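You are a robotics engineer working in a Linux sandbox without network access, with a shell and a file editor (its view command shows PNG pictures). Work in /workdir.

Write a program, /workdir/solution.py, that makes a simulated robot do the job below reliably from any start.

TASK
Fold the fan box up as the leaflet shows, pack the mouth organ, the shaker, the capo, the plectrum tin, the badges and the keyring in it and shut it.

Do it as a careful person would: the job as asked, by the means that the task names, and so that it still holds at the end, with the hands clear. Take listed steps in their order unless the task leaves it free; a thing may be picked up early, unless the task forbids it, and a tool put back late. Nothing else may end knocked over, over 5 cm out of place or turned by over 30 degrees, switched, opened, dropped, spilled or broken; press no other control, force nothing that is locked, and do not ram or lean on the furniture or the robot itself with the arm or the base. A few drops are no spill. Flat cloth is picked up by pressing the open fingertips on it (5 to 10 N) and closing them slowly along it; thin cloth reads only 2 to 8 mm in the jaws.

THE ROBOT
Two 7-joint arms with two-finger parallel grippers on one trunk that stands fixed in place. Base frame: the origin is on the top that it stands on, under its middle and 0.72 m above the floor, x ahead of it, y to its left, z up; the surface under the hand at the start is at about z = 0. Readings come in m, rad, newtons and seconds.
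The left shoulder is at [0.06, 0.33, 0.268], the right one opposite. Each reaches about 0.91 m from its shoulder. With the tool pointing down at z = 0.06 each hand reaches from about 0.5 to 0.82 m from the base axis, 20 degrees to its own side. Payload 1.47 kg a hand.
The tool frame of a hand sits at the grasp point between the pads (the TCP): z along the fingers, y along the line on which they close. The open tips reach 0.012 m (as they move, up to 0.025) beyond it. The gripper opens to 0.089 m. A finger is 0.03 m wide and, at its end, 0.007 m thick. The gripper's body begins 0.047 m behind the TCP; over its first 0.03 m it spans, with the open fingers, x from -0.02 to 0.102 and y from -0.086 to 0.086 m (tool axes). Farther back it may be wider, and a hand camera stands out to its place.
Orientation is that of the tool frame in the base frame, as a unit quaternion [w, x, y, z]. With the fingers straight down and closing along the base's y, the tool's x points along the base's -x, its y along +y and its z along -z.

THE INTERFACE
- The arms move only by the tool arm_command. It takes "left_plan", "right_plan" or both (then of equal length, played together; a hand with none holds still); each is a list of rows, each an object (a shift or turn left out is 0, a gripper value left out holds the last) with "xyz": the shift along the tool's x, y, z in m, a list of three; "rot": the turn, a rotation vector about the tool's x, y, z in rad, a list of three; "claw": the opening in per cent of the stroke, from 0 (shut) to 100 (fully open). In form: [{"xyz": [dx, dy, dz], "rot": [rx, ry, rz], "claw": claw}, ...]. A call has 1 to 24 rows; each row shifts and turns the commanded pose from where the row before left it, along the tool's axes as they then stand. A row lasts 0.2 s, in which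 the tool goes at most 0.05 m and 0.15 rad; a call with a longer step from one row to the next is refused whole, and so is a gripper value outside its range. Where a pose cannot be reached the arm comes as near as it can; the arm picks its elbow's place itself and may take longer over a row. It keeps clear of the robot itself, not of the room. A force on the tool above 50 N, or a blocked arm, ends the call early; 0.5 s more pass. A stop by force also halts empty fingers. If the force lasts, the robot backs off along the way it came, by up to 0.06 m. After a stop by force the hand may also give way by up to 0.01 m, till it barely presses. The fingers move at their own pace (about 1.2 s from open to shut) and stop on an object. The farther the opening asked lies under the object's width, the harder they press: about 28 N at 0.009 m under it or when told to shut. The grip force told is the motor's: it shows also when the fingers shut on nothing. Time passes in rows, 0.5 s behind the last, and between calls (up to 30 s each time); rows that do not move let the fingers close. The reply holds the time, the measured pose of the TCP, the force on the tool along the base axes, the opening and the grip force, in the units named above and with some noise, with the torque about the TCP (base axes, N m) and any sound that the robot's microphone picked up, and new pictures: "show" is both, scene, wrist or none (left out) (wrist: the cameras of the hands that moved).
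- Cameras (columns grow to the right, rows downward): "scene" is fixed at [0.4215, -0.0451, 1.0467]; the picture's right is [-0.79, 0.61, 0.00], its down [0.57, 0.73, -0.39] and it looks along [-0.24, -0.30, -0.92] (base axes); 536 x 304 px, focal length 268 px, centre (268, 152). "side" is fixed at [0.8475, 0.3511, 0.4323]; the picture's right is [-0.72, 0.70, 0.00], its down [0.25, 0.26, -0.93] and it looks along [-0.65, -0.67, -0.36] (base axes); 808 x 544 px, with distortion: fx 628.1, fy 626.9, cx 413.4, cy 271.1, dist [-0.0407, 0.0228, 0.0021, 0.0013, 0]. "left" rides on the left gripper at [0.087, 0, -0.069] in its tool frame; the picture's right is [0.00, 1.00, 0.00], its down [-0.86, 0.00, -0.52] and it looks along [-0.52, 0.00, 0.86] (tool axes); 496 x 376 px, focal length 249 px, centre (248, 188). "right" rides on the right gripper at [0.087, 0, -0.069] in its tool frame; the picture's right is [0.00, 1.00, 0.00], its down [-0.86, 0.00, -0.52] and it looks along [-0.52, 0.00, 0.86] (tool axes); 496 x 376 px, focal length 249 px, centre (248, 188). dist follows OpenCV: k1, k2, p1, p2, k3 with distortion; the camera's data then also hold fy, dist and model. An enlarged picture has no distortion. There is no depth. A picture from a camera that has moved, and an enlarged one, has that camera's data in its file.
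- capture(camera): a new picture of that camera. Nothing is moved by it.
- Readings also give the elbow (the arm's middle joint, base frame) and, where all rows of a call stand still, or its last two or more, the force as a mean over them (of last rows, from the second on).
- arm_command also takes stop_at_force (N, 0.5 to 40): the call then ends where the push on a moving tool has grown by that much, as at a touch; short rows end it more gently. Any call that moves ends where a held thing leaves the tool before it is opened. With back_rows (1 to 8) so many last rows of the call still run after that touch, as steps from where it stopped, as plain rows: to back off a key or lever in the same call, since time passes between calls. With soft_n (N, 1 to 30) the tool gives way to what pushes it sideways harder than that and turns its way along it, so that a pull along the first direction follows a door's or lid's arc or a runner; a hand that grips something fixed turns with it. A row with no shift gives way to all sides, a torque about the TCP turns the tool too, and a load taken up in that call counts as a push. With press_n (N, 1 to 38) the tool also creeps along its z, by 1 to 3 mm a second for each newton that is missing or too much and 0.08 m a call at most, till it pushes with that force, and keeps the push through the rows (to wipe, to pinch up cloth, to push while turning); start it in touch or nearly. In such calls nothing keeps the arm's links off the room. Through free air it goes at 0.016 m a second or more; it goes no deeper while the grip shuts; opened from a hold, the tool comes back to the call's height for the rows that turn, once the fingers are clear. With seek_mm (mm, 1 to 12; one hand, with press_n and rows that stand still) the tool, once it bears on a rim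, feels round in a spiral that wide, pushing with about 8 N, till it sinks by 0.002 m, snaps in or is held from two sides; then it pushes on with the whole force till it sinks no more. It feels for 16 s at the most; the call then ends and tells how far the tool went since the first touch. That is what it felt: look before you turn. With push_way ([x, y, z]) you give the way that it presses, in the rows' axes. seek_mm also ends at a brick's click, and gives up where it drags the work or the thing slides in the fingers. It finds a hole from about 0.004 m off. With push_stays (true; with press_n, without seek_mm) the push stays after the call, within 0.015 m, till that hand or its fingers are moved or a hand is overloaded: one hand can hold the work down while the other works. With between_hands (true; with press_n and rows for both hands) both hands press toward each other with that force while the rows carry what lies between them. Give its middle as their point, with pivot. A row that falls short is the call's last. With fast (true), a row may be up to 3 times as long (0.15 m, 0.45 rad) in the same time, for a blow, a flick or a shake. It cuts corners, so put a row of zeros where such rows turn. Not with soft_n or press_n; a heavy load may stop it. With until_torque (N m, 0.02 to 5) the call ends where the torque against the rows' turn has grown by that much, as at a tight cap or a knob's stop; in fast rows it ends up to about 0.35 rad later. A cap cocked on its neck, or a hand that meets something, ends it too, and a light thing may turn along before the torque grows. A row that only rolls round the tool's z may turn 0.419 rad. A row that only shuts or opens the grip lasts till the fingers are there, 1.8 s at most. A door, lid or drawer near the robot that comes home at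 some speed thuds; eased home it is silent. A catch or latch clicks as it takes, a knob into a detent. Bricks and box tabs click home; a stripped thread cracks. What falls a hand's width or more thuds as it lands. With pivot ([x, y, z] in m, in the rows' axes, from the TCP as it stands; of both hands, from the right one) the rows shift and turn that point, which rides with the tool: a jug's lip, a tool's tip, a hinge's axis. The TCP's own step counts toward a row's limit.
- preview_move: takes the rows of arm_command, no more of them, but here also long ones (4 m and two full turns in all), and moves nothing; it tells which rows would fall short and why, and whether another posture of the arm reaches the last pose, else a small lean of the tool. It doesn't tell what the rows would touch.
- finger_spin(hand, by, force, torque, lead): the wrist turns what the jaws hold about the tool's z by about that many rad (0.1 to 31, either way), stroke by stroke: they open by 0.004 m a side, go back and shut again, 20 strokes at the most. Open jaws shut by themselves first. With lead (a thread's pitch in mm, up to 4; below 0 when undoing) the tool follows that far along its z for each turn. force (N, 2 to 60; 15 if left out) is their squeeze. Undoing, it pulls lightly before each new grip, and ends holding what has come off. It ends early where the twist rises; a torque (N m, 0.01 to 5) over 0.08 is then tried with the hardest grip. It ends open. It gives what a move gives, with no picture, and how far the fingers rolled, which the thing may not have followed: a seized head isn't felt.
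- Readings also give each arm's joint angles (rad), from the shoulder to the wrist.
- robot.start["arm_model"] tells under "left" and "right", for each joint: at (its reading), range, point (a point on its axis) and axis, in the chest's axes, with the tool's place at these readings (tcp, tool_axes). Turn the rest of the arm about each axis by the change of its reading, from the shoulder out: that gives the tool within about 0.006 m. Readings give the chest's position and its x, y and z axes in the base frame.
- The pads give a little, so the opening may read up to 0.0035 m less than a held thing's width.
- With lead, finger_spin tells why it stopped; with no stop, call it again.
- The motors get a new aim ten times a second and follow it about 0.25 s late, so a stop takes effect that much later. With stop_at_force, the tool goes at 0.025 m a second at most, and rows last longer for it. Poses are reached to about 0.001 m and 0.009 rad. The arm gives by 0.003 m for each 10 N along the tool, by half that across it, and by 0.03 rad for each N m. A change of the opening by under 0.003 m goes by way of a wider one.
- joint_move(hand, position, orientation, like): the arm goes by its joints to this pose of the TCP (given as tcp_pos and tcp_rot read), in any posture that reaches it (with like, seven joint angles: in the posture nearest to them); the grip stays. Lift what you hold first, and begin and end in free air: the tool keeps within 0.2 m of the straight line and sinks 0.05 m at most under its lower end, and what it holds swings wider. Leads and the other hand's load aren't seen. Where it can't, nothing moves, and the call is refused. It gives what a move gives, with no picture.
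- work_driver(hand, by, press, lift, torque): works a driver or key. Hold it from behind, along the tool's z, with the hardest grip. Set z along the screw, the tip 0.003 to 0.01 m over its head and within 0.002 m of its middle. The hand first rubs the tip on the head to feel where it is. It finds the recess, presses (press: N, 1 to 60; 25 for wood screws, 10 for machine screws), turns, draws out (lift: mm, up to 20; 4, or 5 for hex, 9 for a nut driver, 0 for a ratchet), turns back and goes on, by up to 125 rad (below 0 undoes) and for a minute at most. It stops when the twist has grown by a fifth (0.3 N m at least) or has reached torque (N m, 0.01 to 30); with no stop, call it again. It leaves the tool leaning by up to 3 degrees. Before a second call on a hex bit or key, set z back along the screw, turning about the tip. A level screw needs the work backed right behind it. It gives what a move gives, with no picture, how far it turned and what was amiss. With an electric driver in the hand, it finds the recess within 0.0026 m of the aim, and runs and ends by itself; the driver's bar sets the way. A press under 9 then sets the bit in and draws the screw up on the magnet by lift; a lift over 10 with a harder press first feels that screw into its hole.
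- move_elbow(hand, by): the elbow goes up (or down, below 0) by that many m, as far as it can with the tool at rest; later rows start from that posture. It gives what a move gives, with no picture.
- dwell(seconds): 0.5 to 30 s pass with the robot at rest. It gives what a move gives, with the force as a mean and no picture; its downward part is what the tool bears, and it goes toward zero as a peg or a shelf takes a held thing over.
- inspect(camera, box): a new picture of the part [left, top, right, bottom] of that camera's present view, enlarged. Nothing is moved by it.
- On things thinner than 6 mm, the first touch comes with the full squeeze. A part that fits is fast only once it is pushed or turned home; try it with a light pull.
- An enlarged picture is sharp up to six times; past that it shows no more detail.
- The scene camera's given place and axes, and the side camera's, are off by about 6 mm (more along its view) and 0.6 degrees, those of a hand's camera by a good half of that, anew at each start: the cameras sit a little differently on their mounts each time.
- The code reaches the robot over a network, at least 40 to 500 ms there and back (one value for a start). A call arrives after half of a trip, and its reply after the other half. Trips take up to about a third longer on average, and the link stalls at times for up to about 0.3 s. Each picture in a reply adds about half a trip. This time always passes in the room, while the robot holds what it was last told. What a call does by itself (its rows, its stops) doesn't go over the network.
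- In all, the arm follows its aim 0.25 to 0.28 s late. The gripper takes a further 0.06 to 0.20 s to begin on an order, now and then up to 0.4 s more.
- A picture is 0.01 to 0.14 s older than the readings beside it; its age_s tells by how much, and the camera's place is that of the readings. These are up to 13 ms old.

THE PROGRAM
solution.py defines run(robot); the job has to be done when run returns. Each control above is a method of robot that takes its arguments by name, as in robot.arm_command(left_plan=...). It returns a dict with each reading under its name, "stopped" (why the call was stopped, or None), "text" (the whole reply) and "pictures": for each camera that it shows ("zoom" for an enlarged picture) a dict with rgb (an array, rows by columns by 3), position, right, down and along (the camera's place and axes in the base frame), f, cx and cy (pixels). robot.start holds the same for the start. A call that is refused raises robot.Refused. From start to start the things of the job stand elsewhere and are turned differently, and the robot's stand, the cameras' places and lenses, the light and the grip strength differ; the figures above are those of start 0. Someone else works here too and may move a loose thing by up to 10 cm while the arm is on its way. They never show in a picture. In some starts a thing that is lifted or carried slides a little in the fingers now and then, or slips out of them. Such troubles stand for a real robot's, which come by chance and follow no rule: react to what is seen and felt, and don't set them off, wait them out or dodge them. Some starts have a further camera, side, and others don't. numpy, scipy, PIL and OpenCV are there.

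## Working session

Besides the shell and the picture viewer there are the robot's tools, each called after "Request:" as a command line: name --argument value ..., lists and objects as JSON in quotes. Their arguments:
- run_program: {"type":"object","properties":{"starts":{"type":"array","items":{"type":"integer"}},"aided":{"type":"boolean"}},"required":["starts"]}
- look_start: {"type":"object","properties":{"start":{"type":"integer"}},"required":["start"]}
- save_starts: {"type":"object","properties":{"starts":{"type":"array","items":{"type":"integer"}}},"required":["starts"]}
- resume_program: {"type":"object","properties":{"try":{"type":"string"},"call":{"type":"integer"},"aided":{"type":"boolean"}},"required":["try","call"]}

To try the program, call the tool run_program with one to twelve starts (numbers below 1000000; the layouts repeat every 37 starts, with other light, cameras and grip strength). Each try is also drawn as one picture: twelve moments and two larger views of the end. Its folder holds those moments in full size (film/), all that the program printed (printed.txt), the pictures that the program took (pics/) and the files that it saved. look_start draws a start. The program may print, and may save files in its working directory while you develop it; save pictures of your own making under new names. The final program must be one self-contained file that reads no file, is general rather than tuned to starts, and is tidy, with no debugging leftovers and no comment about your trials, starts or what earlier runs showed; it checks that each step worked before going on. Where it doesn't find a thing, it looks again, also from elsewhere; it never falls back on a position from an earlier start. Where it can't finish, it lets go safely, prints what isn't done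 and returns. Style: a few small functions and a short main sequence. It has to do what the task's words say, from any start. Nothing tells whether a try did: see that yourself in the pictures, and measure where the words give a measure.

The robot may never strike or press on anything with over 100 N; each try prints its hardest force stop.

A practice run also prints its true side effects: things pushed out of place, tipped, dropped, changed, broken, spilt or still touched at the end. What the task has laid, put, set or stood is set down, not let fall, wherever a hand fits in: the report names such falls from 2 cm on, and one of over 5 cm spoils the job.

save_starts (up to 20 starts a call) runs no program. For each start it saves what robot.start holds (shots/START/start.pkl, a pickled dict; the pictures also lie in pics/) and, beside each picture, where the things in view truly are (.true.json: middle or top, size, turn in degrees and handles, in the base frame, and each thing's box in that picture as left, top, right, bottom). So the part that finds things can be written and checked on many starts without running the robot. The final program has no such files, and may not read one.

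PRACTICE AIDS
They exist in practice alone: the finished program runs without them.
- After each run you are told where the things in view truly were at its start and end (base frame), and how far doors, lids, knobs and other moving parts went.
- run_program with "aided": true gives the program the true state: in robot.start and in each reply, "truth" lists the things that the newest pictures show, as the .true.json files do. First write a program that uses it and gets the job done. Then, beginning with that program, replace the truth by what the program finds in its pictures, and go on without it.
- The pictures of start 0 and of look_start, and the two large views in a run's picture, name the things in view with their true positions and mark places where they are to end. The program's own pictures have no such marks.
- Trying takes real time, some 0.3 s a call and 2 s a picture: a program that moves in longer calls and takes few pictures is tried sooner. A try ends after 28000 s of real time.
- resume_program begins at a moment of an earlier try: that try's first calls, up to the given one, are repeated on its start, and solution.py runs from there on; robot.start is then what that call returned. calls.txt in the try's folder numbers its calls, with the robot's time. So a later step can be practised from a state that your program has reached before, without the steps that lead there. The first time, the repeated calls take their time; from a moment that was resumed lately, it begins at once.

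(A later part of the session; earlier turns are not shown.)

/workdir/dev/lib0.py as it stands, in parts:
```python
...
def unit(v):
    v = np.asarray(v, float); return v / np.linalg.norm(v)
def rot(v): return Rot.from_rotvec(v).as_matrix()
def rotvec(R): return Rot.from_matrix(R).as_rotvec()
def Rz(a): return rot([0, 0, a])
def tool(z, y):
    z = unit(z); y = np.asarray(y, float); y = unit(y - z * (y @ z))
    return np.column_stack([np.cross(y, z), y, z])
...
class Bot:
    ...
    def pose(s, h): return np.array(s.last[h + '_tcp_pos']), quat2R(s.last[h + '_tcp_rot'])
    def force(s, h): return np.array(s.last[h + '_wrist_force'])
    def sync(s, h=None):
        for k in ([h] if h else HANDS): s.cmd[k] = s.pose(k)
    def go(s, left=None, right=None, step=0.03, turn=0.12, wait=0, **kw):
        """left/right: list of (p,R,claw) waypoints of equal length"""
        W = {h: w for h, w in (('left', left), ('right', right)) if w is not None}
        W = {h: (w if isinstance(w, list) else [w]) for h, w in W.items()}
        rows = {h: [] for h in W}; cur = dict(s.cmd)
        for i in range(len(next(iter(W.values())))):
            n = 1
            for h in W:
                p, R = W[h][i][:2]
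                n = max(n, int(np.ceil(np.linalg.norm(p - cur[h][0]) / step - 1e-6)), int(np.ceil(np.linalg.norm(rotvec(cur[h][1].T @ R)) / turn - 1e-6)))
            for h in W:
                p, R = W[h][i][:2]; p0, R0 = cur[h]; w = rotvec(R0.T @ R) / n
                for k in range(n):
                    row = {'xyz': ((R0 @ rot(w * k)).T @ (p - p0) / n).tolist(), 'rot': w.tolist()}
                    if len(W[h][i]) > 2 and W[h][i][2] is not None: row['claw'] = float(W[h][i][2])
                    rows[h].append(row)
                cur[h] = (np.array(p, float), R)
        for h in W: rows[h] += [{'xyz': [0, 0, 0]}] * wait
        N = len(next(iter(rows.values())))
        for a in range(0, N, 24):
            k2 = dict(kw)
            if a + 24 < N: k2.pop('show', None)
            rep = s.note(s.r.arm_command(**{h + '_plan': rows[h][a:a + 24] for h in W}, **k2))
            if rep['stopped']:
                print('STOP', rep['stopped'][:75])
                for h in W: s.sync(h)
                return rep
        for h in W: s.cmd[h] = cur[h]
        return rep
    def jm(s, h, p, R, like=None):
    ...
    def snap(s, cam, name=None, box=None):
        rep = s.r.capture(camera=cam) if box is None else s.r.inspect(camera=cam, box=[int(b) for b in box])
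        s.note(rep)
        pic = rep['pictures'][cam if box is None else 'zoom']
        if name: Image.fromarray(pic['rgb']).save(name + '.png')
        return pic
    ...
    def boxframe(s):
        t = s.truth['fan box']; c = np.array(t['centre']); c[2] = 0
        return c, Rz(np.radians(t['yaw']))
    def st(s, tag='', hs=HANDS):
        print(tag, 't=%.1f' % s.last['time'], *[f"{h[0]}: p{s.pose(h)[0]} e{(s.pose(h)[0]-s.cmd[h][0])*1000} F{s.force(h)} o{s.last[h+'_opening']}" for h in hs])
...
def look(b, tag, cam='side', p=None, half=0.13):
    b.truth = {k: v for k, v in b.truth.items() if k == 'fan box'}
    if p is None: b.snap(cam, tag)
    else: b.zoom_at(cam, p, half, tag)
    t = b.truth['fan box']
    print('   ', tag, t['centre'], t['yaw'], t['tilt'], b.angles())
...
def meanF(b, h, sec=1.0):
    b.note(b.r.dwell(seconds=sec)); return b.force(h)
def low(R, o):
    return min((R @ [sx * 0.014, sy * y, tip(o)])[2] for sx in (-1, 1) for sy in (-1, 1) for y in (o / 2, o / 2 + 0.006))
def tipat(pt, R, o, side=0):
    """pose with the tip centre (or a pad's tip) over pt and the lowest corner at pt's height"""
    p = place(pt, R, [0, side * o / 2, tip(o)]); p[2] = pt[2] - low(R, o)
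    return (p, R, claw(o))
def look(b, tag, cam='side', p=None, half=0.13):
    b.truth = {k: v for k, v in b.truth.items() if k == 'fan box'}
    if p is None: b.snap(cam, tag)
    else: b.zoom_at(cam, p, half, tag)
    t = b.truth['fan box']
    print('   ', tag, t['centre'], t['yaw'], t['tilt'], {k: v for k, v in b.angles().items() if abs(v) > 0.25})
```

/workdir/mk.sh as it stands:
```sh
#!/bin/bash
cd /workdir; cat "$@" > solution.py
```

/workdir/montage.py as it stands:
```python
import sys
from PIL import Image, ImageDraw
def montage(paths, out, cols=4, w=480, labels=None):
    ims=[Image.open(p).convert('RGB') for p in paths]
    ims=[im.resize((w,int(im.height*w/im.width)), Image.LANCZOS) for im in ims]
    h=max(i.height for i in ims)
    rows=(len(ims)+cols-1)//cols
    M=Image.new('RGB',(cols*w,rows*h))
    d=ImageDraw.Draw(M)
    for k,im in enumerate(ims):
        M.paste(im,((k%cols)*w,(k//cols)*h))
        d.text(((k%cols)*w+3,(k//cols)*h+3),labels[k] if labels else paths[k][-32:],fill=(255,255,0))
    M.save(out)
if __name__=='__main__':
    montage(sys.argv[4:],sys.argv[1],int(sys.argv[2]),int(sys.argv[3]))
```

View /workdir/pics/m.png

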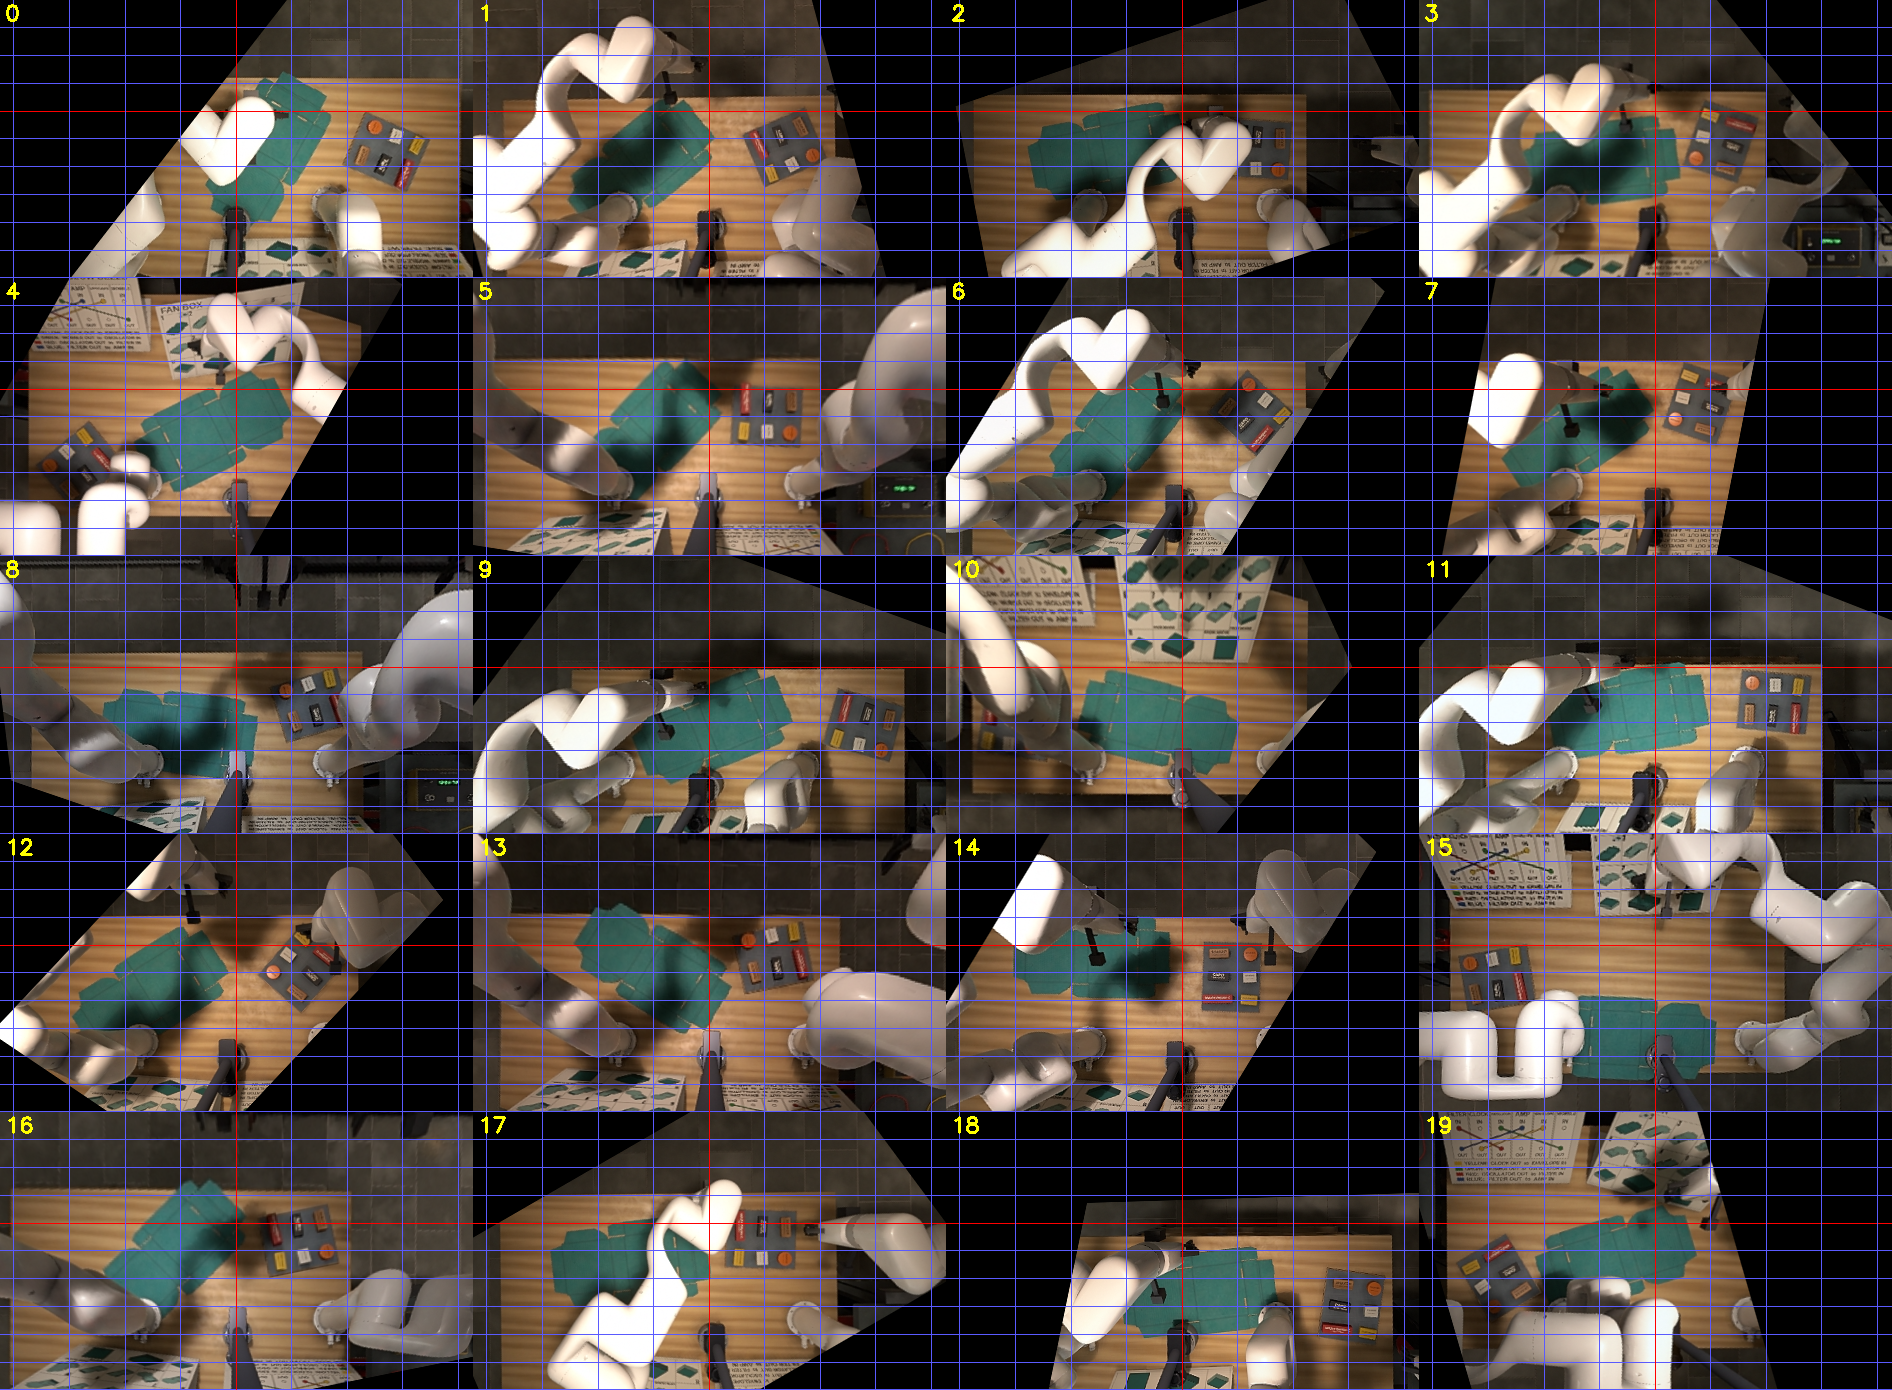

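```bash
cd /workdir; cat >> dev/lib0.py <<'EOF'
Z = np.array([0, 0, 1.0])
def rad(a): return np.radians(a)
def lean(R, d, deg):
    """lean the hand's body toward horizontal direction d"""
    return rot(np.cross(Z, unit(d)) * rad(deg)) @ R
def camto(y, d):
    """tool down, closing along +-y, camera on the side of d"""
    R = tool(-Z, y)
    return R if R[:, 0] @ d >= 0 else tool(-Z, -np.asarray(y))
def up(b, h, z=0.16, **kw):
    p, R = b.cmd[h]
    if p[2] < z: b.go(**{h: (np.r_[p[:2], z], R)}, **kw)
def hover(b, h, pose, z=0.16):
    up(b, h, z); p, R = pose[:2]
    b.jn(h, np.r_[p[:2], max(z, p[2])], R)
def park(b, h):
    up(b, h); s = 1 if h == 'left' else -1
    b.jn(h, np.array([0.33, s * 0.42, 0.28]), tool(-Z, [0, 1, 0]))
def hold(b, h, pt, R, o=0.0, depth=0.009):
    hover(b, h, tipat(pt, R, o))
    b.go(**{h: tipat(pt + Z * 0.012, R, o)}, wait=2)
    b.go(**{h: tipat(pt - Z * depth, R, o)}, step=0.005)
def frame(b):
    b.snap('scene'); return b.boxframe()
def padat(pt, R, o, out):
    return tipat(pt, R, o, np.sign(R[:, 1] @ out))
EOF
cat > dev/e4.py <<'EOF'
def drag(b, h, c1, yaw1):
    c, B = b.boxframe(); B1 = Rz(yaw1); o = 0.08
    R = camto(B[:, 0], B[:, 1]); pt = np.array([0, 0.06, 0])
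    hold(b, h, c + B @ pt, R, o, depth=-0.0005); b.st('drag', [h])
    b.go(**{h: tipat(c1 + B1 @ pt + Z * 0.0005, B1 @ B.T @ R, o)}, step=0.01, turn=0.05); b.st('drag', [h])
    up(b, h)
def scoop(b, h, hinge, out, L, R, angles, o=0.05, P=None, tag='s'):
    at = lambda x, z: padat(hinge + out * x + Z * z, R, o, out)
    hover(b, h, at(L + 0.006, 0))
    b.go(**{h: at(L + 0.006, 0.01)}, wait=2)
    b.go(**{h: [at(L + 0.006, -0.0015), at(L - 0.0085, -0.0015)]}, step=0.004); b.st('edge', [h])
    def arc(a):
        A = rad(a); r = L - np.interp(a, [45, 80], [0.0085, 0.012])
        return at(r * np.cos(A), r * np.sin(A) - 0.0015)
    a0 = 0
    for a, dw in angles:
        b.go(**{h: [arc(k) for k in np.linspace(a0, a, int(abs(a - a0) / 6) + 2)[1:]]}); a0 = a
        if dw is not None:
            print(a, meanF(b, h, dw), end=''); look(b, f'{tag}{a}_{b.last["time"]:.0f}', p=P, half=0.2)
def run(robot):
    b = Bot(robot)
    drag(b, 'left', np.array([0.29, 0.0, 0]), 0)
    c, B = frame(b); X, Y, _ = B.T; print(c, np.degrees(np.arctan2(B[1,0],B[0,0])))
    hold(b, 'right', c - X * 0.07, lean(camto(Y, -X), -Y, 25)); b.st('hold', ['right'])
    R = lean(camto(X, Y), X, 6)
    scoop(b, 'left', c + X * 0.0965, X, 0.051, R, [(60, 1), (90, 1), (55, 1), (90, 1), (90, 30), (55, 1), (55, 20), (110, 1), (65, 1), (125, 1), (75, 1)], P=c)
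    up(b, 'left'); up(b, 'right')
EOF
./mk.sh dev/lib0.py dev/e4.py
```

```text
(no output)
```

Request:
run_program --starts '[11]' --aided true

```text
start 11: the program ran to its end; ended at 130 s after 48 calls; force stops 0; side effects: none; picture: runs/010_start11/film.png
truly, at the start (base frame, m): fan box middle [0.255, 0.014, 0.002], turned 9.0 degrees; mouth organ middle [0.225, -0.502, 0.019], turned -3.0 degrees; fan box inside top [0.254, 0.016, 0.003], turned 9.0 degrees; shaker middle [0.24, -0.343, 0.018], turned -2.0 degrees; capo middle [0.232, -0.422, 0.017], turned -7.0 degrees; plectrum tin middle [0.334, -0.512, 0.016], turned -8.0 degrees; badges middle [0.349, -0.353, 0.017], turned -5.0 degrees; keyring middle [0.342, -0.433, 0.018], turned -1.0 degrees; lead tester power switch middle [-0.075, -0.728, 0.122], turned to -0.0 degrees (shut 0.0, open 50.0); lead tester test button middle [-0.13, -0.8, 0.113], slid to -0.0 (shut 0.0, open 0.002); fan box right front ear middle [0.394, -0.082, 0.002], turned to -0.0 degrees (shut 90.0, open 0.0); fan box right side middle [0.375, 0.034, 0.002], turned to 0.0 degrees (shut 90.0, open 0.0); fan box right back ear middle [0.356, 0.149, 0.002], turned to 0.0 degrees (shut 90.0, open 0.0); fan box front wall middle [0.273, -0.102, 0.002], turned to -0.0 degrees (shut 90.0, open 0.0); fan box wall top middle [0.278, -0.13, 0.002], turned to -0.0 degrees (shut 90.0, open 0.0); fan box inner wall middle [0.283, -0.158, 0.002], turned to 0.0 degrees (shut 90.0, open 0.0)
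truly, at the end (base frame, m): fan box middle [0.277, 0.009, 0.002], turned 8.0 degrees; mouth organ middle [0.225, -0.502, 0.019], turned -3.0 degrees; fan box inside top [0.277, 0.011, 0.003], turned 8.0 degrees; shaker middle [0.24, -0.343, 0.018], turned -2.0 degrees; capo middle [0.232, -0.422, 0.017], turned -7.0 degrees; plectrum tin middle [0.334, -0.512, 0.016], turned -8.0 degrees; badges middle [0.349, -0.353, 0.017], turned -5.0 degrees; keyring middle [0.342, -0.433, 0.018], turned -1.0 degrees; fan box right side middle [0.381, 0.023, 0.026], turned to 70.5 degrees (shut 90.0, open 0.0); fan box left side middle [0.156, -0.007, 0.002], turned to 0.2 degrees (shut 90.0, open 0.0); fan box right front ear middle [0.397, -0.093, 0.026], turned to -0.0 degrees (shut 90.0, open 0.0); fan box right back ear middle [0.366, 0.139, 0.026], turned to 0.2 degrees (shut 90.0, open 0.0); fan box left front ear middle [0.172, -0.123, 0.002], turned to 0.0 degrees (shut 90.0, open 0.0); fan box front wall middle [0.293, -0.107, 0.002], turned to 0.1 degrees (shut 90.0, open 0.0); fan box left back ear middle [0.141, 0.109, 0.002], turned to 0.1 degrees (shut 90.0, open 0.0); fan box back wall middle [0.262, 0.125, 0.002], turned to 0.0 degrees (shut 90.0, open 0.0)
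truly, parts that move: lead tester power switch turns from 0 (shut) to 50 (open) degrees: -0 at the start, -0 to -0 on the way, -0 at the end; lead tester test button slides from 0 (shut) to 2 (open) mm: -0 at the start, -0 to -0 on the way, -0 at the end; fan box right front ear turns from 90 (shut) to 0 (open) degrees: -0 at the start, -0 to -0 on the way, -0 at the end; fan box right side turns from 90 (shut) to 0 (open) degrees: 0 at the start, 0 to 125.8 on the way, 70.5 at the end; fan box right back ear turns from 90 (shut) to 0 (open) degrees: 0 at the start, 0 to 0.2 on the way, 0.2 at the end; fan box front wall turns from 90 (shut) to 0 (open) degrees: -0 at the start, -0 to 0.1 on the way, 0.1 at the end; fan box wall top turns from 90 (shut) to 0 (open) degrees: -0 at the start, -0 to -0 on the way, -0 at the end; fan box inner wall turns from 90 (shut) to 0 (open) degrees: 0 at the start, 0 to 0 on the way, 0 at the end
drag t=9.9 l: p[0.2461 0.0732 0.0179] e[ 0.4861 -0.0613  1.7087] F[-1.1  2.4  9.4] o0.0813
drag t=11.6 l: p[0.2896 0.0598 0.0179] e[-0.4    -0.2     1.7087] F[-1.9 -0.3  3.4] o0.0813
STOP stopped in row 3 (left hand): the held thing left the tool; the commanded p
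[0.277 0.006 0.   ] 8.0
hold t=22.6 r: p[ 0.2097 -0.0139  0.0248] e[0.5766 0.1033 9.0429] F[ -5.1 -13.8  45.7] o0.0
edge t=29.9 l: p[0.3992 0.023  0.0265] e[6.8054 0.7823 2.0037] F[11.2  1.6 -0.4] o0.0518
60 [8.5 3.5 6.3]    s60_34 [0.277, 0.008, 0.001] 8.0 0 {'right side': 55.4}
90 [ 3.6 -0.1  1.1]    s90_39 [0.277, 0.008, 0.002] 8.0 0 {'right side': 87.6}
55 [ 1.1  1.3 -1.1]    s55_43 [0.277, 0.008, 0.002] 8.0 0 {'right side': 62.3}
90 [3.3 0.2 0. ]    s90_47 [0.277, 0.008, 0.002] 8.0 0 {'right side': 89.5}
90 [3.2 2.4 0.8]    s90_80 [0.277, 0.009, 0.002] 8.0 0 {'right side': 89.9}
55 [ 1.6  0.9 -0.3]    s55_84 [0.277, 0.009, 0.002] 8.0 0 {'right side': 62.7}
55 [ 1.5  1.  -0.9]    s55_106 [0.278, 0.009, 0.002] 8.0 0 {'right side': 62.9}
110 [4.  1.9 1.3]    s110_111 [0.278, 0.009, 0.002] 8.0 0 {'right side': 110.0}
65 [1.2 0.3 0.2]    s65_116 [0.278, 0.009, 0.002] 8.0 0 {'right side': 71.8}
125 [4.8 1.5 0.4]    s125_121 [0.278, 0.009, 0.002] 8.0 0 {'right side': 125.8}
75 [ 1.1 -0.1 -0.5]    s75_126 [0.278, 0.009, 0.002] 8.0 0 {'right side': 80.2}
```

```bash
cd /workdir; python3 - <<'EOF'
s=open('dev/lib0.py').read()
s=s.replace("""                for h in W: s.sync(h)
                return rep""","""                for h in W: s.sync(h)
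                if 'held thing left' in rep['stopped'] and len(next(iter(W.values()))) == 1:
                    return s.go(left, right, step, turn, wait, **kw)
                return rep""")
open('dev/lib0.py','w').write(s)
EOF
cat > dev/e5.py <<'EOF'
def scoop(b, h, hinge, out, L, R, angles, o=0.05, P=None, tag='s'):
    at = lambda x, z: padat(hinge + out * x + Z * z, R, o, out)
    hover(b, h, at(L + 0.006, 0))
    b.go(**{h: at(L + 0.006, 0.01)}, wait=2)
    b.go(**{h: [at(L + 0.006, -0.0015), at(L - 0.0085, -0.0015)]}, step=0.004); b.st('edge', [h])
    def arc(a):
        A = rad(a); r = L - np.interp(a, [45, 80], [0.0085, 0.012])
        return at(r * np.cos(A), r * np.sin(A) + np.interp(a, [90, 150], [-0.0015, 0.002]))
    a0 = 0
    for a, dw in angles:
        b.go(**{h: [arc(k) for k in np.linspace(a0, a, int(abs(a - a0) / 8) + 2)[1:]]}); a0 = a
        if dw is not None:
            print(a, meanF(b, h, dw), end=''); look(b, f'{tag}{a}_{b.last["time"]:.0f}', p=P, half=0.2)
def run(robot):
    b = Bot(robot)
    c, B = b.boxframe(); X, Y, _ = B.T
    for o, d, dx in ((0.0, 0.002, 0.02), (0.0888, 0.002, 0.02), (0.0888, -0.001, -0.02)):
        R = camto(X, Y); hold(b, 'left', c, R, o, d); print(meanF(b, 'left'))
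        r = b.go(left=tipat(c - Z * d + X * dx, R, o), step=0.002); print(o, d, b.force('left'), end='')
        up(b, 'left', 0.08); look(b, 'd', 'scene'); c, B = b.boxframe(); X, Y, _ = B.T
    up(b, 'left'); park(b, 'left')
    hold(b, 'right', c - X * 0.07, lean(camto(Y, -X), -Y, 25), depth=0.004); b.st('hold', ['right'])
    R = lean(camto(X, Y), X, 6)
    scoop(b, 'left', c + X * 0.0965, X, 0.051, R, [(90, 1), (35, 1), (140, 1), (60, 1), (155, 1), (70, 1), (168, 1), (75, 1), (178, 1), (80, 1)], P=c)
    up(b, 'left'); up(b, 'right')
EOF
./mk.sh dev/lib0.py dev/e5.py
```

```text
(no output)
```

Request:
run_program --starts '[11]' --aided true

```text
start 11: the program ran to its end; ended at 116 s after 63 calls; force stops 0; side effects: none; picture: runs/011_start11/film.png
truly, at the start (base frame, m): fan box middle [0.255, 0.014, 0.002], turned 9.0 degrees; mouth organ middle [0.225, -0.502, 0.019], turned -3.0 degrees; fan box inside top [0.254, 0.016, 0.003], turned 9.0 degrees; shaker middle [0.24, -0.343, 0.018], turned -2.0 degrees; capo middle [0.232, -0.422, 0.017], turned -7.0 degrees; plectrum tin middle [0.334, -0.512, 0.016], turned -8.0 degrees; badges middle [0.349, -0.353, 0.017], turned -5.0 degrees; keyring middle [0.342, -0.433, 0.018], turned -1.0 degrees; lead tester power switch middle [-0.075, -0.728, 0.122], turned to -0.0 degrees (shut 0.0, open 50.0); lead tester test button middle [-0.13, -0.8, 0.113], slid to -0.0 (shut 0.0, open 0.002); fan box right front ear middle [0.394, -0.082, 0.002], turned to -0.0 degrees (shut 90.0, open 0.0); fan box right side middle [0.375, 0.034, 0.002], turned to 0.0 degrees (shut 90.0, open 0.0); fan box right back ear middle [0.356, 0.149, 0.002], turned to 0.0 degrees (shut 90.0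, open 0.0); fan box front wall middle [0.273, -0.102, 0.002], turned to -0.0 degrees (shut 90.0, open 0.0); fan box wall top middle [0.278, -0.13, 0.002], turned to -0.0 degrees (shut 90.0, open 0.0); fan box inner wall middle [0.283, -0.158, 0.002], turned to 0.0 degrees (shut 90.0, open 0.0)
truly, at the end (base frame, m): fan box middle [0.272, 0.015, 0.002], turned 10.0 degrees; mouth organ middle [0.225, -0.502, 0.019], turned -3.0 degrees; fan box inside top [0.272, 0.016, 0.003], turned 10.0 degrees; shaker middle [0.24, -0.343, 0.018], turned -2.0 degrees; capo middle [0.232, -0.422, 0.017], turned -7.0 degrees; plectrum tin middle [0.334, -0.512, 0.016], turned -8.0 degrees; badges middle [0.349, -0.353, 0.017], turned -5.0 degrees; keyring middle [0.342, -0.433, 0.018], turned -1.0 degrees; fan box right side middle [0.365, 0.031, 0.027], turned to 93.8 degrees (shut 90.0, open 0.0); fan box left side middle [0.151, -0.006, 0.002], turned to 0.2 degrees (shut 90.0, open 0.0); fan box right front ear middle [0.402, -0.075, 0.028], turned to -39.7 degrees (shut 90.0, open 0.0); fan box right back ear middle [0.365, 0.142, 0.028], turned to -39.7 degrees (shut 90.0, open 0.0); fan box left front ear middle [0.171, -0.122, 0.002], turned to 0.0 degrees (shut 90.0, open 0.0); fan box front wall middle [0.292, -0.101, 0.002], turned to 0.0 degrees (shut 90.0, open 0.0); fan box left back ear middle [0.132, 0.109, 0.002], turned to 0.1 degrees (shut 90.0, open 0.0); fan box back wall middle [0.252, 0.13, 0.002], turned to 0.0 degrees (shut 90.0, open 0.0)
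truly, parts that move: lead tester power switch turns from 0 (shut) to 50 (open) degrees: -0 at the start, -0 to -0 on the way, -0 at the end; lead tester test button slides from 0 (shut) to 2 (open) mm: -0 at the start, -0 to -0 on the way, -0 at the end; fan box right front ear turns from 90 (shut) to 0 (open) degrees: -0 at the start, -75.8 to -0 on the way, -39.7 at the end; fan box right side turns from 90 (shut) to 0 (open) degrees: 0 at the start, 0 to 160.2 on the way, 93.8 at the end; fan box right back ear turns from 90 (shut) to 0 (open) degrees: 0 at the start, -75.8 to 0.1 on the way, -39.7 at the end; fan box front wall turns from 90 (shut) to 0 (open) degrees: -0 at the start, -0 to -0 on the way, 0 at the end; fan box wall top turns from 90 (shut) to 0 (open) degrees: -0 at the start, -0 to -0 on the way, -0 at the end; fan box inner wall turns from 90 (shut) to 0 (open) degrees: 0 at the start, 0 to 0 on the way, -0 at the end
[-2.6  4.4 13.2]
0.0 0.002 [-6.   0.7 14.2]    d [0.268, 0.014, 0.002] 9.0 0 {}
[-0.7  4.  13.2]
0.0888 0.002 [-4.9  0.1  9.9]    d [0.282, 0.016, 0.002] 10.0 0 {}
[0.1 1.7 5.1]
0.0888 -0.001 [ 2.5 -0.4  3.9]    d [0.272, 0.013, 0.002] 10.0 0 {}
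hold t=52.8 r: p[ 0.2051 -0.0091  0.0254] e[0.2372 0.26   4.6429] F[-2.9 -5.8 21.7] o0.0
edge t=58.9 l: p[0.3935 0.0341 0.0259] e[6.7416 0.865  1.4037] F[ 9.8  2.5 -1.5] o0.0521
90 [3.8 0.8 1.4]    s90_64 [0.272, 0.014, 0.002] 10.0 0 {'right side': 86.8}
35 [ 0.  -0.6  1. ]    s35_68 [0.272, 0.014, 0.002] 10.0 0 {'right side': 46.4}
140 [2.8 2.5 5.2]    s140_74 [0.272, 0.015, 0.002] 10.0 0 {'right side': 135.2, 'right front ear': -1.7, 'right back ear': -1.7}
60 [ 0.3 -0.7 -1.6]    s60_79 [0.272, 0.015, 0.002] 10.0 0 {'right side': 75.0, 'right front ear': -1.3, 'right back ear': -1.3}
155 [4.6 5.8 9.8]    s155_85 [0.272, 0.015, 0.002] 10.0 0 {'right side': 143.3, 'right front ear': -19.1, 'right back ear': -19.1}
70 [0.  0.6 0. ]    s70_90 [0.272, 0.015, 0.002] 10.0 0 {'right side': 82.2, 'right front ear': -6.0, 'right back ear': -6.0}
168 [ 3.5  7.2 11.7]    s168_96 [0.272, 0.015, 0.002] 10.0 0 {'right side': 155.1, 'right front ear': -57.7, 'right back ear': -57.6}
75 [0.9 0.3 0.1]    s75_101 [0.272, 0.015, 0.002] 10.0 0 {'right side': 89.2, 'right front ear': -31.5, 'right back ear': -31.5}
178 [ 8.   6.5 14.6]    s178_107 [0.272, 0.015, 0.002] 10.0 0 {'right side': 160.2, 'right front ear': -75.8, 'right back ear': -75.8}
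80 [-0.1 -0.3  0. ]    s80_112 [0.272, 0.015, 0.002] 10.0 0 {'right side': 93.8, 'right front ear': -39.7, 'right back ear': -39.7}
```

```bash
cd /workdir
cat >> dev/lib0.py <<'EOF'
def scoop(b, h, hinge, out, L, R, amax, o=0.05, push=0.0085, rin=0.012, back=None):
    at = lambda x, z: padat(hinge + out * x + Z * z, R, o, out)
    hover(b, h, at(L + 0.006, 0))
    b.go(**{h: at(L + 0.006, 0.01)}, wait=2)
    b.go(**{h: [at(L + 0.006, -0.0015), at(L - push, -0.0015)]}, step=0.004); b.st('edge', [h])
    def arc(a):
        A = rad(a); r = L - np.interp(a, [45, 80], [push, rin])
        return at(r * np.cos(A), r * np.sin(A) + np.interp(a, [90, 150], [-0.0015, 0.002]))
    b.go(**{h: [arc(k) for k in np.linspace(0, amax, int(amax / 8) + 2)[1:]]}); b.st('bent', [h])
    back = 0.63 * amax - 25 if back is None else back
    b.go(**{h: [arc(k) for k in np.linspace(amax, back, 7)[1:]]})
    up(b, h)
def drag2(b, c1, yaw1, pts):
    c, B = b.boxframe(); B1 = Rz(yaw1); w = rotvec(B1 @ B.T)[2]; Rs = {}
    for h, pt in pts.items():
        Rs[h] = camto(B[:, 0], B[:, 1] * np.sign(pt[1])); hold(b, h, c + B @ pt, Rs[h], 0, depth=0.001)
    b.st('drag')
    W = {h: [tipat(c + (c1 - c) * t + Rz(w * t) @ B @ pt - Z * 0.001, Rz(w * t) @ Rs[h], 0) for t in np.linspace(0, 1, 21)[1:]] for h, pt in pts.items()}
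    b.go(**W); b.st('drag')
    for h in pts: up(b, h)
def ear(b, h, hinge, out, inn, R, amax, r=0.04, z=0.015):
    """closed fingertips sweep an upright ear about its upright hinge"""
    def at(a):
        A = rad(a); d = out * np.cos(A) + inn * np.sin(A); n = inn * np.cos(A) - out * np.sin(A)
        ext = abs(n @ R[:, 0]) * 0.015 + abs(n @ R[:, 1]) * 0.008
        return tipat(hinge + d * r - n * (ext + 0.0015) + Z * z, R, 0)
    hover(b, h, at(-35)); b.go(**{h: at(-35)})
    b.go(**{h: [at(a) for a in np.linspace(-35, amax, 19)[1:]]}); b.st('ear', [h])
    b.go(**{h: [at(a) for a in np.linspace(amax, 55, 8)[1:]]})
    up(b, h, 0.1)
EOF
cat > dev/e6.py <<'EOF'
def run(robot):
    b = Bot(robot)
    drag2(b, np.array([0.31, -0.03, 0]), 0, {'right': np.array([0, -0.11, 0]), 'left': np.array([0, 0.17, 0])})
    c, B = frame(b); X, Y, _ = B.T; print(c, np.degrees(np.arctan2(B[1,0],B[0,0])))
    park(b, 'left')
    hold(b, 'right', c - X * 0.06, lean(camto(Y, -X), -Y, 25), depth=0.004)
    scoop(b, 'left', c + X * 0.0965, X, 0.051, lean(camto(X, Y), X, 6), 148)
    look(b, 'r', p=c, half=0.25); up(b, 'right'); park(b, 'left')
    hold(b, 'right', c + X * 0.055, lean(camto(Y, X), -Y, 25), depth=0.004)
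    scoop(b, 'left', c - X * 0.0965, -X, 0.051, lean(camto(X, Y), -X, 6), 148)
    look(b, 'l', p=c, half=0.25); park(b, 'right')
    hold(b, 'left', c + Y * 0.12, lean(camto(X, Y), Y, 10), depth=0.002)
    for s in (1, -1):
        ear(b, 'right', c + X * s * 0.1 - Y * 0.088, -Y, -s * X, camto(X, -Y), 150)
    look(b, 'e1', p=c, half=0.25); park(b, 'left')
    hold(b, 'right', c - Y * 0.12, lean(camto(X, -Y), -Y, 10), depth=0.002)
    for s in (1, -1):
        ear(b, 'left', c + X * s * 0.1 + Y * 0.088, Y, -s * X, camto(X, Y), 150)
    park(b, 'left'); park(b, 'right')
    look(b, 'e2', p=c, half=0.25)
EOF
./mk.sh dev/lib0.py dev/e6.py
```

```text
(no output)
```

Request:
run_program --starts '[0]' --aided true

```text
start 0: the program ran to its end; ended at 180 s after 72 calls; force stops 1, the hardest at 50 N; side effects: none; picture: runs/012_start0/film.png
truly, at the start (base frame, m): fan box middle [0.315, -0.147, 0.002], turned 61.0 degrees; mouth organ middle [0.172, -0.589, 0.019], turned -21.0 degrees; fan box inside top [0.313, -0.146, 0.003], turned 61.0 degrees; shaker middle [0.235, -0.442, 0.018], turned -20.0 degrees; capo middle [0.204, -0.515, 0.017], turned -25.0 degrees; plectrum tin middle [0.274, -0.632, 0.016], turned -26.0 degrees; badges middle [0.336, -0.485, 0.017], turned -23.0 degrees; keyring middle [0.305, -0.558, 0.018], turned -19.0 degrees; lead tester power switch middle [0.025, -0.928, 0.122], turned to -0.0 degrees (shut 0.0, open 50.0); fan box right side middle [0.374, -0.04, 0.002], turned to 0.0 degrees (shut 90.0, open 0.0); fan box right front ear middle [0.477, -0.097, 0.002], turned to -0.0 degrees (shut 90.0, open 0.0); fan box right back ear middle [0.272, 0.017, 0.002], turned to 0.0 degrees (shut 90.0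, open 0.0); fan box front wall middle [0.417, -0.204, 0.002], turned to -0.0 degrees (shut 90.0, open 0.0); fan box wall top middle [0.443, -0.218, 0.002], turned to -0.0 degrees (shut 90.0, open 0.0); fan box back wall middle [0.212, -0.09, 0.002], turned to -0.0 degrees (shut 90.0, open 0.0); fan box inner wall middle [0.468, -0.231, 0.002], turned to 0.0 degrees (shut 90.0, open 0.0)
truly, at the end (base frame, m): fan box middle [0.281, -0.123, 0.002], turned 46.0 degrees; mouth organ middle [0.172, -0.589, 0.019], turned -21.0 degrees; fan box inside top [0.28, -0.121, 0.003], turned 46.0 degrees; shaker middle [0.235, -0.442, 0.018], turned -20.0 degrees; capo middle [0.204, -0.515, 0.017], turned -25.0 degrees; plectrum tin middle [0.274, -0.632, 0.016], turned -26.0 degrees; badges middle [0.336, -0.485, 0.017], turned -23.0 degrees; keyring middle [0.305, -0.558, 0.018], turned -19.0 degrees; fan box left front ear middle [0.28, -0.292, 0.004], turned to -0.0 degrees (shut 90.0, open 0.0); gift board middle [0.245, -0.533, 0.004], turned -23.0 degrees; fan box inner wall middle [0.406, -0.244, 0.002], turned to -0.0 degrees (shut 90.0, open 0.0); fan box wall top middle [0.386, -0.224, 0.002], turned to 0.6 degrees (shut 90.0, open 0.0); fan box front wall middle [0.365, -0.204, 0.002], turned to -0.0 degrees (shut 90.0, open 0.0); fan box left side middle [0.196, -0.21, 0.004], turned to 6.4 degrees (shut 90.0, open 0.0); fan box right front ear middle [0.41, -0.125, 0.039], turned to 77.2 degrees (shut 90.0, open 0.0); fan box right lid wing middle [0.192, 0.12, 0.002], turned to 0.5 degrees (shut 90.0, open 0.0)
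truly, parts that move: lead tester power switch turns from 0 (shut) to 50 (open) degrees: -0 at the start, -0 to -0 on the way, -0 at the end; fan box right side turns from 90 (shut) to 0 (open) degrees: 0 at the start, 0 to 137.7 on the way, 54 at the end; fan box right front ear turns from 90 (shut) to 0 (open) degrees: -0 at the start, -5.1 to 152.3 on the way, 77.2 at the end; fan box right back ear turns from 90 (shut) to 0 (open) degrees: 0 at the start, -5.1 to 0.2 on the way, -1.5 at the end; fan box front wall turns from 90 (shut) to 0 (open) degrees: -0 at the start, -0.1 to 0.1 on the way, -0 at the end; fan box wall top turns from 90 (shut) to 0 (open) degrees: -0 at the start, -0 to 0.7 on the way, 0.6 at the end; fan box back wall turns from 90 (shut) to 0 (open) degrees: -0 at the start, -0 to 0.1 on the way, 0 at the end; fan box inner wall turns from 90 (shut) to 0 (open) degrees: 0 at the start, 0 to 0 on the way, -0 at the end
drag t=11.6 l: p[ 0.1667 -0.0648  0.027 ] e[ 0.3854 -0.2176  3.4814] F[0.  2.6 8.2] o0.0001 r: p[ 0.4114 -0.1992  0.0272] e[0.1918 1.1291 3.6814] F[-3.   0.4  9.5] o0.0
drag t=17.7 l: p[0.3036 0.1353 0.0273] e[-6.4    -4.7     3.7814] F[-4.3  2.8 11.3] o0.0001 r: p[ 0.3115 -0.1402  0.0275] e[ 1.5    -0.2     3.9814] F[ 3.  -4.6  7.7] o0.0
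[ 0.314 -0.067  0.   ] 28.0
edge t=45.7 l: p[ 0.4231 -0.0095  0.0254] e[6.2113 2.7931 0.9037] F[6.9 3.  0.3] o0.0521
bent t=50.2 l: p[ 0.3528 -0.0485  0.0531] e[ 2.639  -0.7271  4.5535] F[2.5 3.3 9. ] o0.0506
    r [0.313, -0.067, 0.002] 29.0 0 {'left side': 0.3, 'right side': 70.1}
edge t=76.9 l: p[ 0.2076 -0.1237  0.0256] e[-3.5113 -1.9931  1.1037] F[-5.8 -3.5  3.8] o0.051
bent t=81.5 l: p[ 0.2777 -0.0867  0.0488] e[-0.139  -0.4729  0.2535] F[ 0.3  0.1 -0.3] o0.0499
    l [0.321, -0.062, 0.002] 28.0 0 {'right side': 69.8, 'right front ear': -0.7, 'right back ear': -0.7, 'left side': 6.4}
ear t=111.1 r: p[ 0.4007 -0.0896  0.0388] e[-0.5457  0.4633 -0.7186] F[-0.5  0.5 -0.3] o0.0
ear t=123.7 r: p[ 0.2842 -0.1532  0.0392] e[-0.1332 -0.9732 -0.3186] F[-0.5 -0.1 -0.4] o0.0
    e1 [0.316, -0.069, 0.002] 25.0 0 {'right back ear': -0.7}
STOP stopped in row 13 (right hand): the force on the tool passed its limit at 5
ear t=145.3 l: p[0.3158 0.0646 0.038 ] e[0. 0. 0.] F[ 0.4 -1.  -1.1] o0.0
ear t=163.4 l: p[ 0.2263 -0.0455  0.0387] e[-0.4543 -1.5633 -0.8186] F[-1.7  0.   0.3] o0.0
    e2 [0.281, -0.123, 0.002] 46.0 0 {'wall top': 0.6, 'left side': 6.4, 'right front ear': 77.2, 'right lid wing': 0.5}
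```

```bash
cd /workdir; cat > dev/e7.py <<'EOF'
def run(robot):
    b = Bot(robot)
    c, B = b.boxframe(); X, Y, _ = B.T
    hold(b, 'left', c + Y * 0.2, lean(camto(X, Y), Y, 10), depth=0.006); b.st('hold',['left'])
    R0 = camto(X, -Y)
    for name, R, o, d in (('closed', R0, 0, 0.001), ('tiltx', lean(R0, X, 20), 0, 0.002), ('tilty', lean(R0, -Y, 20), 0, 0.002), ('tilty45', lean(R0, -Y, 45), 0, 0.003), ('open', R0, 0.0888, 0.001), ('half', R0, 0.02, 0.001)):
        p = c - Y * 0.02
        hold(b, 'right', p, R, o, d); f0 = B.T @ meanF(b, 'right'); z = b.pose('right')[0][2] + low(R, o)
        out = []
        for dy in (-0.03, 0.0):
            b.go(right=tipat(p - Z * d + Y * dy, R, o), step=0.002); f = B.T @ b.force('right'); out.append(f)
        print(name, 'z %.4f' % z, f0.round(1), [f.round(1) for f in out], 'mu %.2f' % ((out[0][1] - out[1][1]) / (out[0][2] + out[1][2])))
        up(b, 'right', 0.07)
    look(b, 'a', 'scene')
    for name, R, o, d in (('table', R0, 0, 0.003),):
        p = c + Y * -0.23 - X * 0.02
        hold(b, 'right', p, R, o, d); f0 = B.T @ meanF(b, 'right'); z = b.pose('right')[0][2] + low(R, o)
        out = []
        for dy in (0.03, 0.0):
            b.go(right=tipat(p - Z * d + X * dy, R, o), step=0.002); f = B.T @ b.force('right'); out.append(f)
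        print(name, 'z %.4f' % z, f0.round(1), [f.round(1) for f in out])
    up(b, 'right'); up(b, 'left')
EOF
./mk.sh dev/lib0.py dev/e7.py
```

```text
(no output)
```

Request:
run_program --starts '[11]' --aided true

```text
start 11: the program ran to its end; ended at 128 s after 61 calls; force stops 3, the hardest at 50 N; side effects: none; picture: runs/013_start11/film.png
truly, at the start (base frame, m): fan box middle [0.255, 0.014, 0.002], turned 9.0 degrees; mouth organ middle [0.225, -0.502, 0.019], turned -3.0 degrees; fan box inside top [0.254, 0.016, 0.003], turned 9.0 degrees; shaker middle [0.24, -0.343, 0.018], turned -2.0 degrees; capo middle [0.232, -0.422, 0.017], turned -7.0 degrees; plectrum tin middle [0.334, -0.512, 0.016], turned -8.0 degrees; badges middle [0.349, -0.353, 0.017], turned -5.0 degrees; keyring middle [0.342, -0.433, 0.018], turned -1.0 degrees; lead tester power switch middle [-0.075, -0.728, 0.122], turned to -0.0 degrees (shut 0.0, open 50.0); lead tester test button middle [-0.13, -0.8, 0.113], slid to -0.0 (shut 0.0, open 0.002); fan box right front ear middle [0.394, -0.082, 0.002], turned to -0.0 degrees (shut 90.0, open 0.0); fan box right side middle [0.375, 0.034, 0.002], turned to 0.0 degrees (shut 90.0, open 0.0); fan box right back ear middle [0.356, 0.149, 0.002], turned to 0.0 degrees (shut 90.0, open 0.0); fan box front wall middle [0.273, -0.102, 0.002], turned to -0.0 degrees (shut 90.0, open 0.0); fan box wall top middle [0.278, -0.13, 0.002], turned to -0.0 degrees (shut 90.0, open 0.0); fan box inner wall middle [0.283, -0.158, 0.002], turned to 0.0 degrees (shut 90.0, open 0.0)
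truly, at the end (base frame, m): fan box middle [0.271, 0.017, 0.002], turned 9.0 degrees; mouth organ middle [0.225, -0.502, 0.019], turned -3.0 degrees; fan box inside top [0.271, 0.018, 0.003], turned 9.0 degrees; shaker middle [0.24, -0.343, 0.018], turned -2.0 degrees; capo middle [0.232, -0.422, 0.017], turned -7.0 degrees; plectrum tin middle [0.334, -0.512, 0.016], turned -8.0 degrees; badges middle [0.349, -0.353, 0.017], turned -5.0 degrees; keyring middle [0.342, -0.433, 0.018], turned -1.0 degrees; fan box inner wall middle [0.3, -0.156, 0.002], turned to -0.0 degrees (shut 90.0, open 0.0); fan box wall top middle [0.295, -0.128, 0.002], turned to -0.0 degrees (shut 90.0, open 0.0); fan box lid middle [0.234, 0.243, 0.002], turned to -0.0 degrees (shut 90.0, open 0.0); fan box front wall middle [0.291, -0.099, 0.002], turned to 0.0 degrees (shut 90.0, open 0.0); fan box back wall middle [0.252, 0.132, 0.002], turned to 0.0 degrees (shut 90.0, open 0.0); fan box left front ear middle [0.17, -0.119, 0.002], turned to 0.0 degrees (shut 90.0, open 0.0); fan box left lid wing middle [0.123, 0.228, 0.002], turned to 0.1 degrees (shut 90.0, open 0.0); fan box right lid wing middle [0.344, 0.264, 0.002], turned to 0.1 degrees (shut 90.0, open 0.0)
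truly, parts that move: lead tester power switch turns from 0 (shut) to 50 (open) degrees: -0 at the start, -0 to -0 on the way, -0 at the end; lead tester test button slides from 0 (shut) to 2 (open) mm: -0 at the start, -0 to -0 on the way, -0 at the end; fan box right front ear turns from 90 (shut) to 0 (open) degrees: -0 at the start, -0 to -0 on the way, -0 at the end; fan box right side turns from 90 (shut) to 0 (open) degrees: 0 at the start, 0 to 0.2 on the way, 0.2 at the end; fan box right back ear turns from 90 (shut) to 0 (open) degrees: 0 at the start, 0 to 0.2 on the way, 0.2 at the end; fan box front wall turns from 90 (shut) to 0 (open) degrees: -0 at the start, -0 to -0 on the way, 0 at the end; fan box wall top turns from 90 (shut) to 0 (open) degrees: -0 at the start, -0 to -0 on the way, -0 at the end; fan box inner wall turns from 90 (shut) to 0 (open) degrees: 0 at the start, 0 to 0 on the way, -0 at the end
hold t=9.0 l: p[0.224  0.2148 0.0496] e[ 0.9529 -0.9429 29.0228] F[ 0.3 -0.1 -0.4] o0.0
closed z 0.0026 [-2.2 -2.3  9.1] [array([-0.4,  2.1,  8.5]), array([-0.7, -5.2, 12.4])] mu 0.35
tiltx z 0.0013 [-2.4 -2.5  8. ] [array([-0.6,  4. ,  9. ]), array([ 1.4, -3.6,  9.4])] mu 0.41
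STOP stopped in row 7 (right hand): the force on the tool passed its limit at 50
tilty z 0.0026 [-5.4 -3.9 17.3] [array([-0.4,  3.8, 10.9]), array([-0.7, -1.2,  2.4])] mu 0.38
STOP stopped in row 15 (right hand): the force on the tool passed its limit at 5
tilty45 z 0.0031 [-2.9 -3.8 16.7] [array([-1. ,  3.5, 11.7]), array([-1.1, -0.1,  2.4])] mu 0.26
open z 0.0026 [-2.7 -3.2  9.7] [array([-1.3,  2.6,  6.5]), array([ 0.7, -3.1,  6.1])] mu 0.45
STOP stopped in row 2 (right hand): the held thing left the tool; the commanded 
half z 0.0027 [-2.4 -1.8  7.4] [array([-1.4,  3.6,  6.9]), array([-0.5, -4.1, 10.4])] mu 0.44
    a [0.271, 0.017, 0.002] 9.0 0 {}
STOP stopped in row 3 (right hand): the force on the tool passed its limit at 50
table z 0.0002 [-0.1  1.   0.2] [array([-15.2,   1.5,  16.8]), array([3.1, 0.4, 6. ])]
```

```bash
cd /workdir; R=runs/012_start0; sed -n 14,40p $R/calls.txt | tr '\n' ';' | cut -c1-900; echo; sed -n 8,64p runs/013_start11/calls.txt | tr '\n' ';' | sed 's/arm_command/ac/g' | cut -c1-1500; python3 montage.py pics/m.png 3 600 $R/r.png $R/l.png $R/e1.png $R/film/04* $R/film/05* $R/e2.png
```

```text
14 39.3 s arm_command;15 41.4 s joint_move;16 43.6 s arm_command;17 45.7 s arm_command;18 50.2 s arm_command;19 52.2 s arm_command;20 53.7 s arm_command;21 53.9 s inspect;22 56.0 s arm_command;23 58.3 s joint_move;24 61.8 s joint_move;25 63.9 s arm_command;26 65.5 s arm_command;27 72.7 s joint_move;28 74.8 s arm_command;29 76.9 s arm_command;30 81.5 s arm_command;31 83.4 s arm_command;32 84.9 s arm_command;33 85.1 s inspect;34 87.4 s arm_command;35 91.8 s joint_move;36 99.3 s joint_move;37 101.4 s arm_command;38 102.8 s arm_command;39 105.1 s joint_move;40 106.8 s arm_command;

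8 21.6 s ac;9 25.3 s ac;10 26.5 s ac;11 27.8 s ac;12 29.0 s joint_move;13 31.1 s ac;14 32.4 s ac;15 34.0 s dwell;16 37.7 s ac;17 41.4 s ac;18 42.5 s ac;19 43.8 s ac;20 45.4 s joint_move;21 47.5 s ac;22 48.7 s ac;23 50.4 s dwell;24 54.1 s ac;25 56.0 s ac;26 57.1 s ac;27 58.4 s ac;28 60.2 s joint_move;29 62.4 s ac;30 63.6 s ac;31 65.3 s dwell;32 69.0 s ac;33 72.8 s ac;34 73.9 s ac;35 75.3 s ac;36 77.7 s joint_move;37 79.8 s ac;38 81.1 s ac;39 82.7 s dwell;40 86.4 s ac;41 90.1 s ac;42 91.2 s ac;43 92.3 s ac;44 93.6 s ac;45 94.5 s joint_move;46 96.6 s ac;47 97.9 s ac;48 99.6 s dwell;49 103.3 s ac;50 107.0 s ac;51 108.3 s ac;52 108.5 s capture;53 110.0 s ac;54 111.5 s joint_move;55 113.6 s ac;56 115.0 s ac;57 116.7 s dwell;58 120.6 s ac;59 124.3 s ac;60 126.0 s ac;61 127.8 s ac;
```

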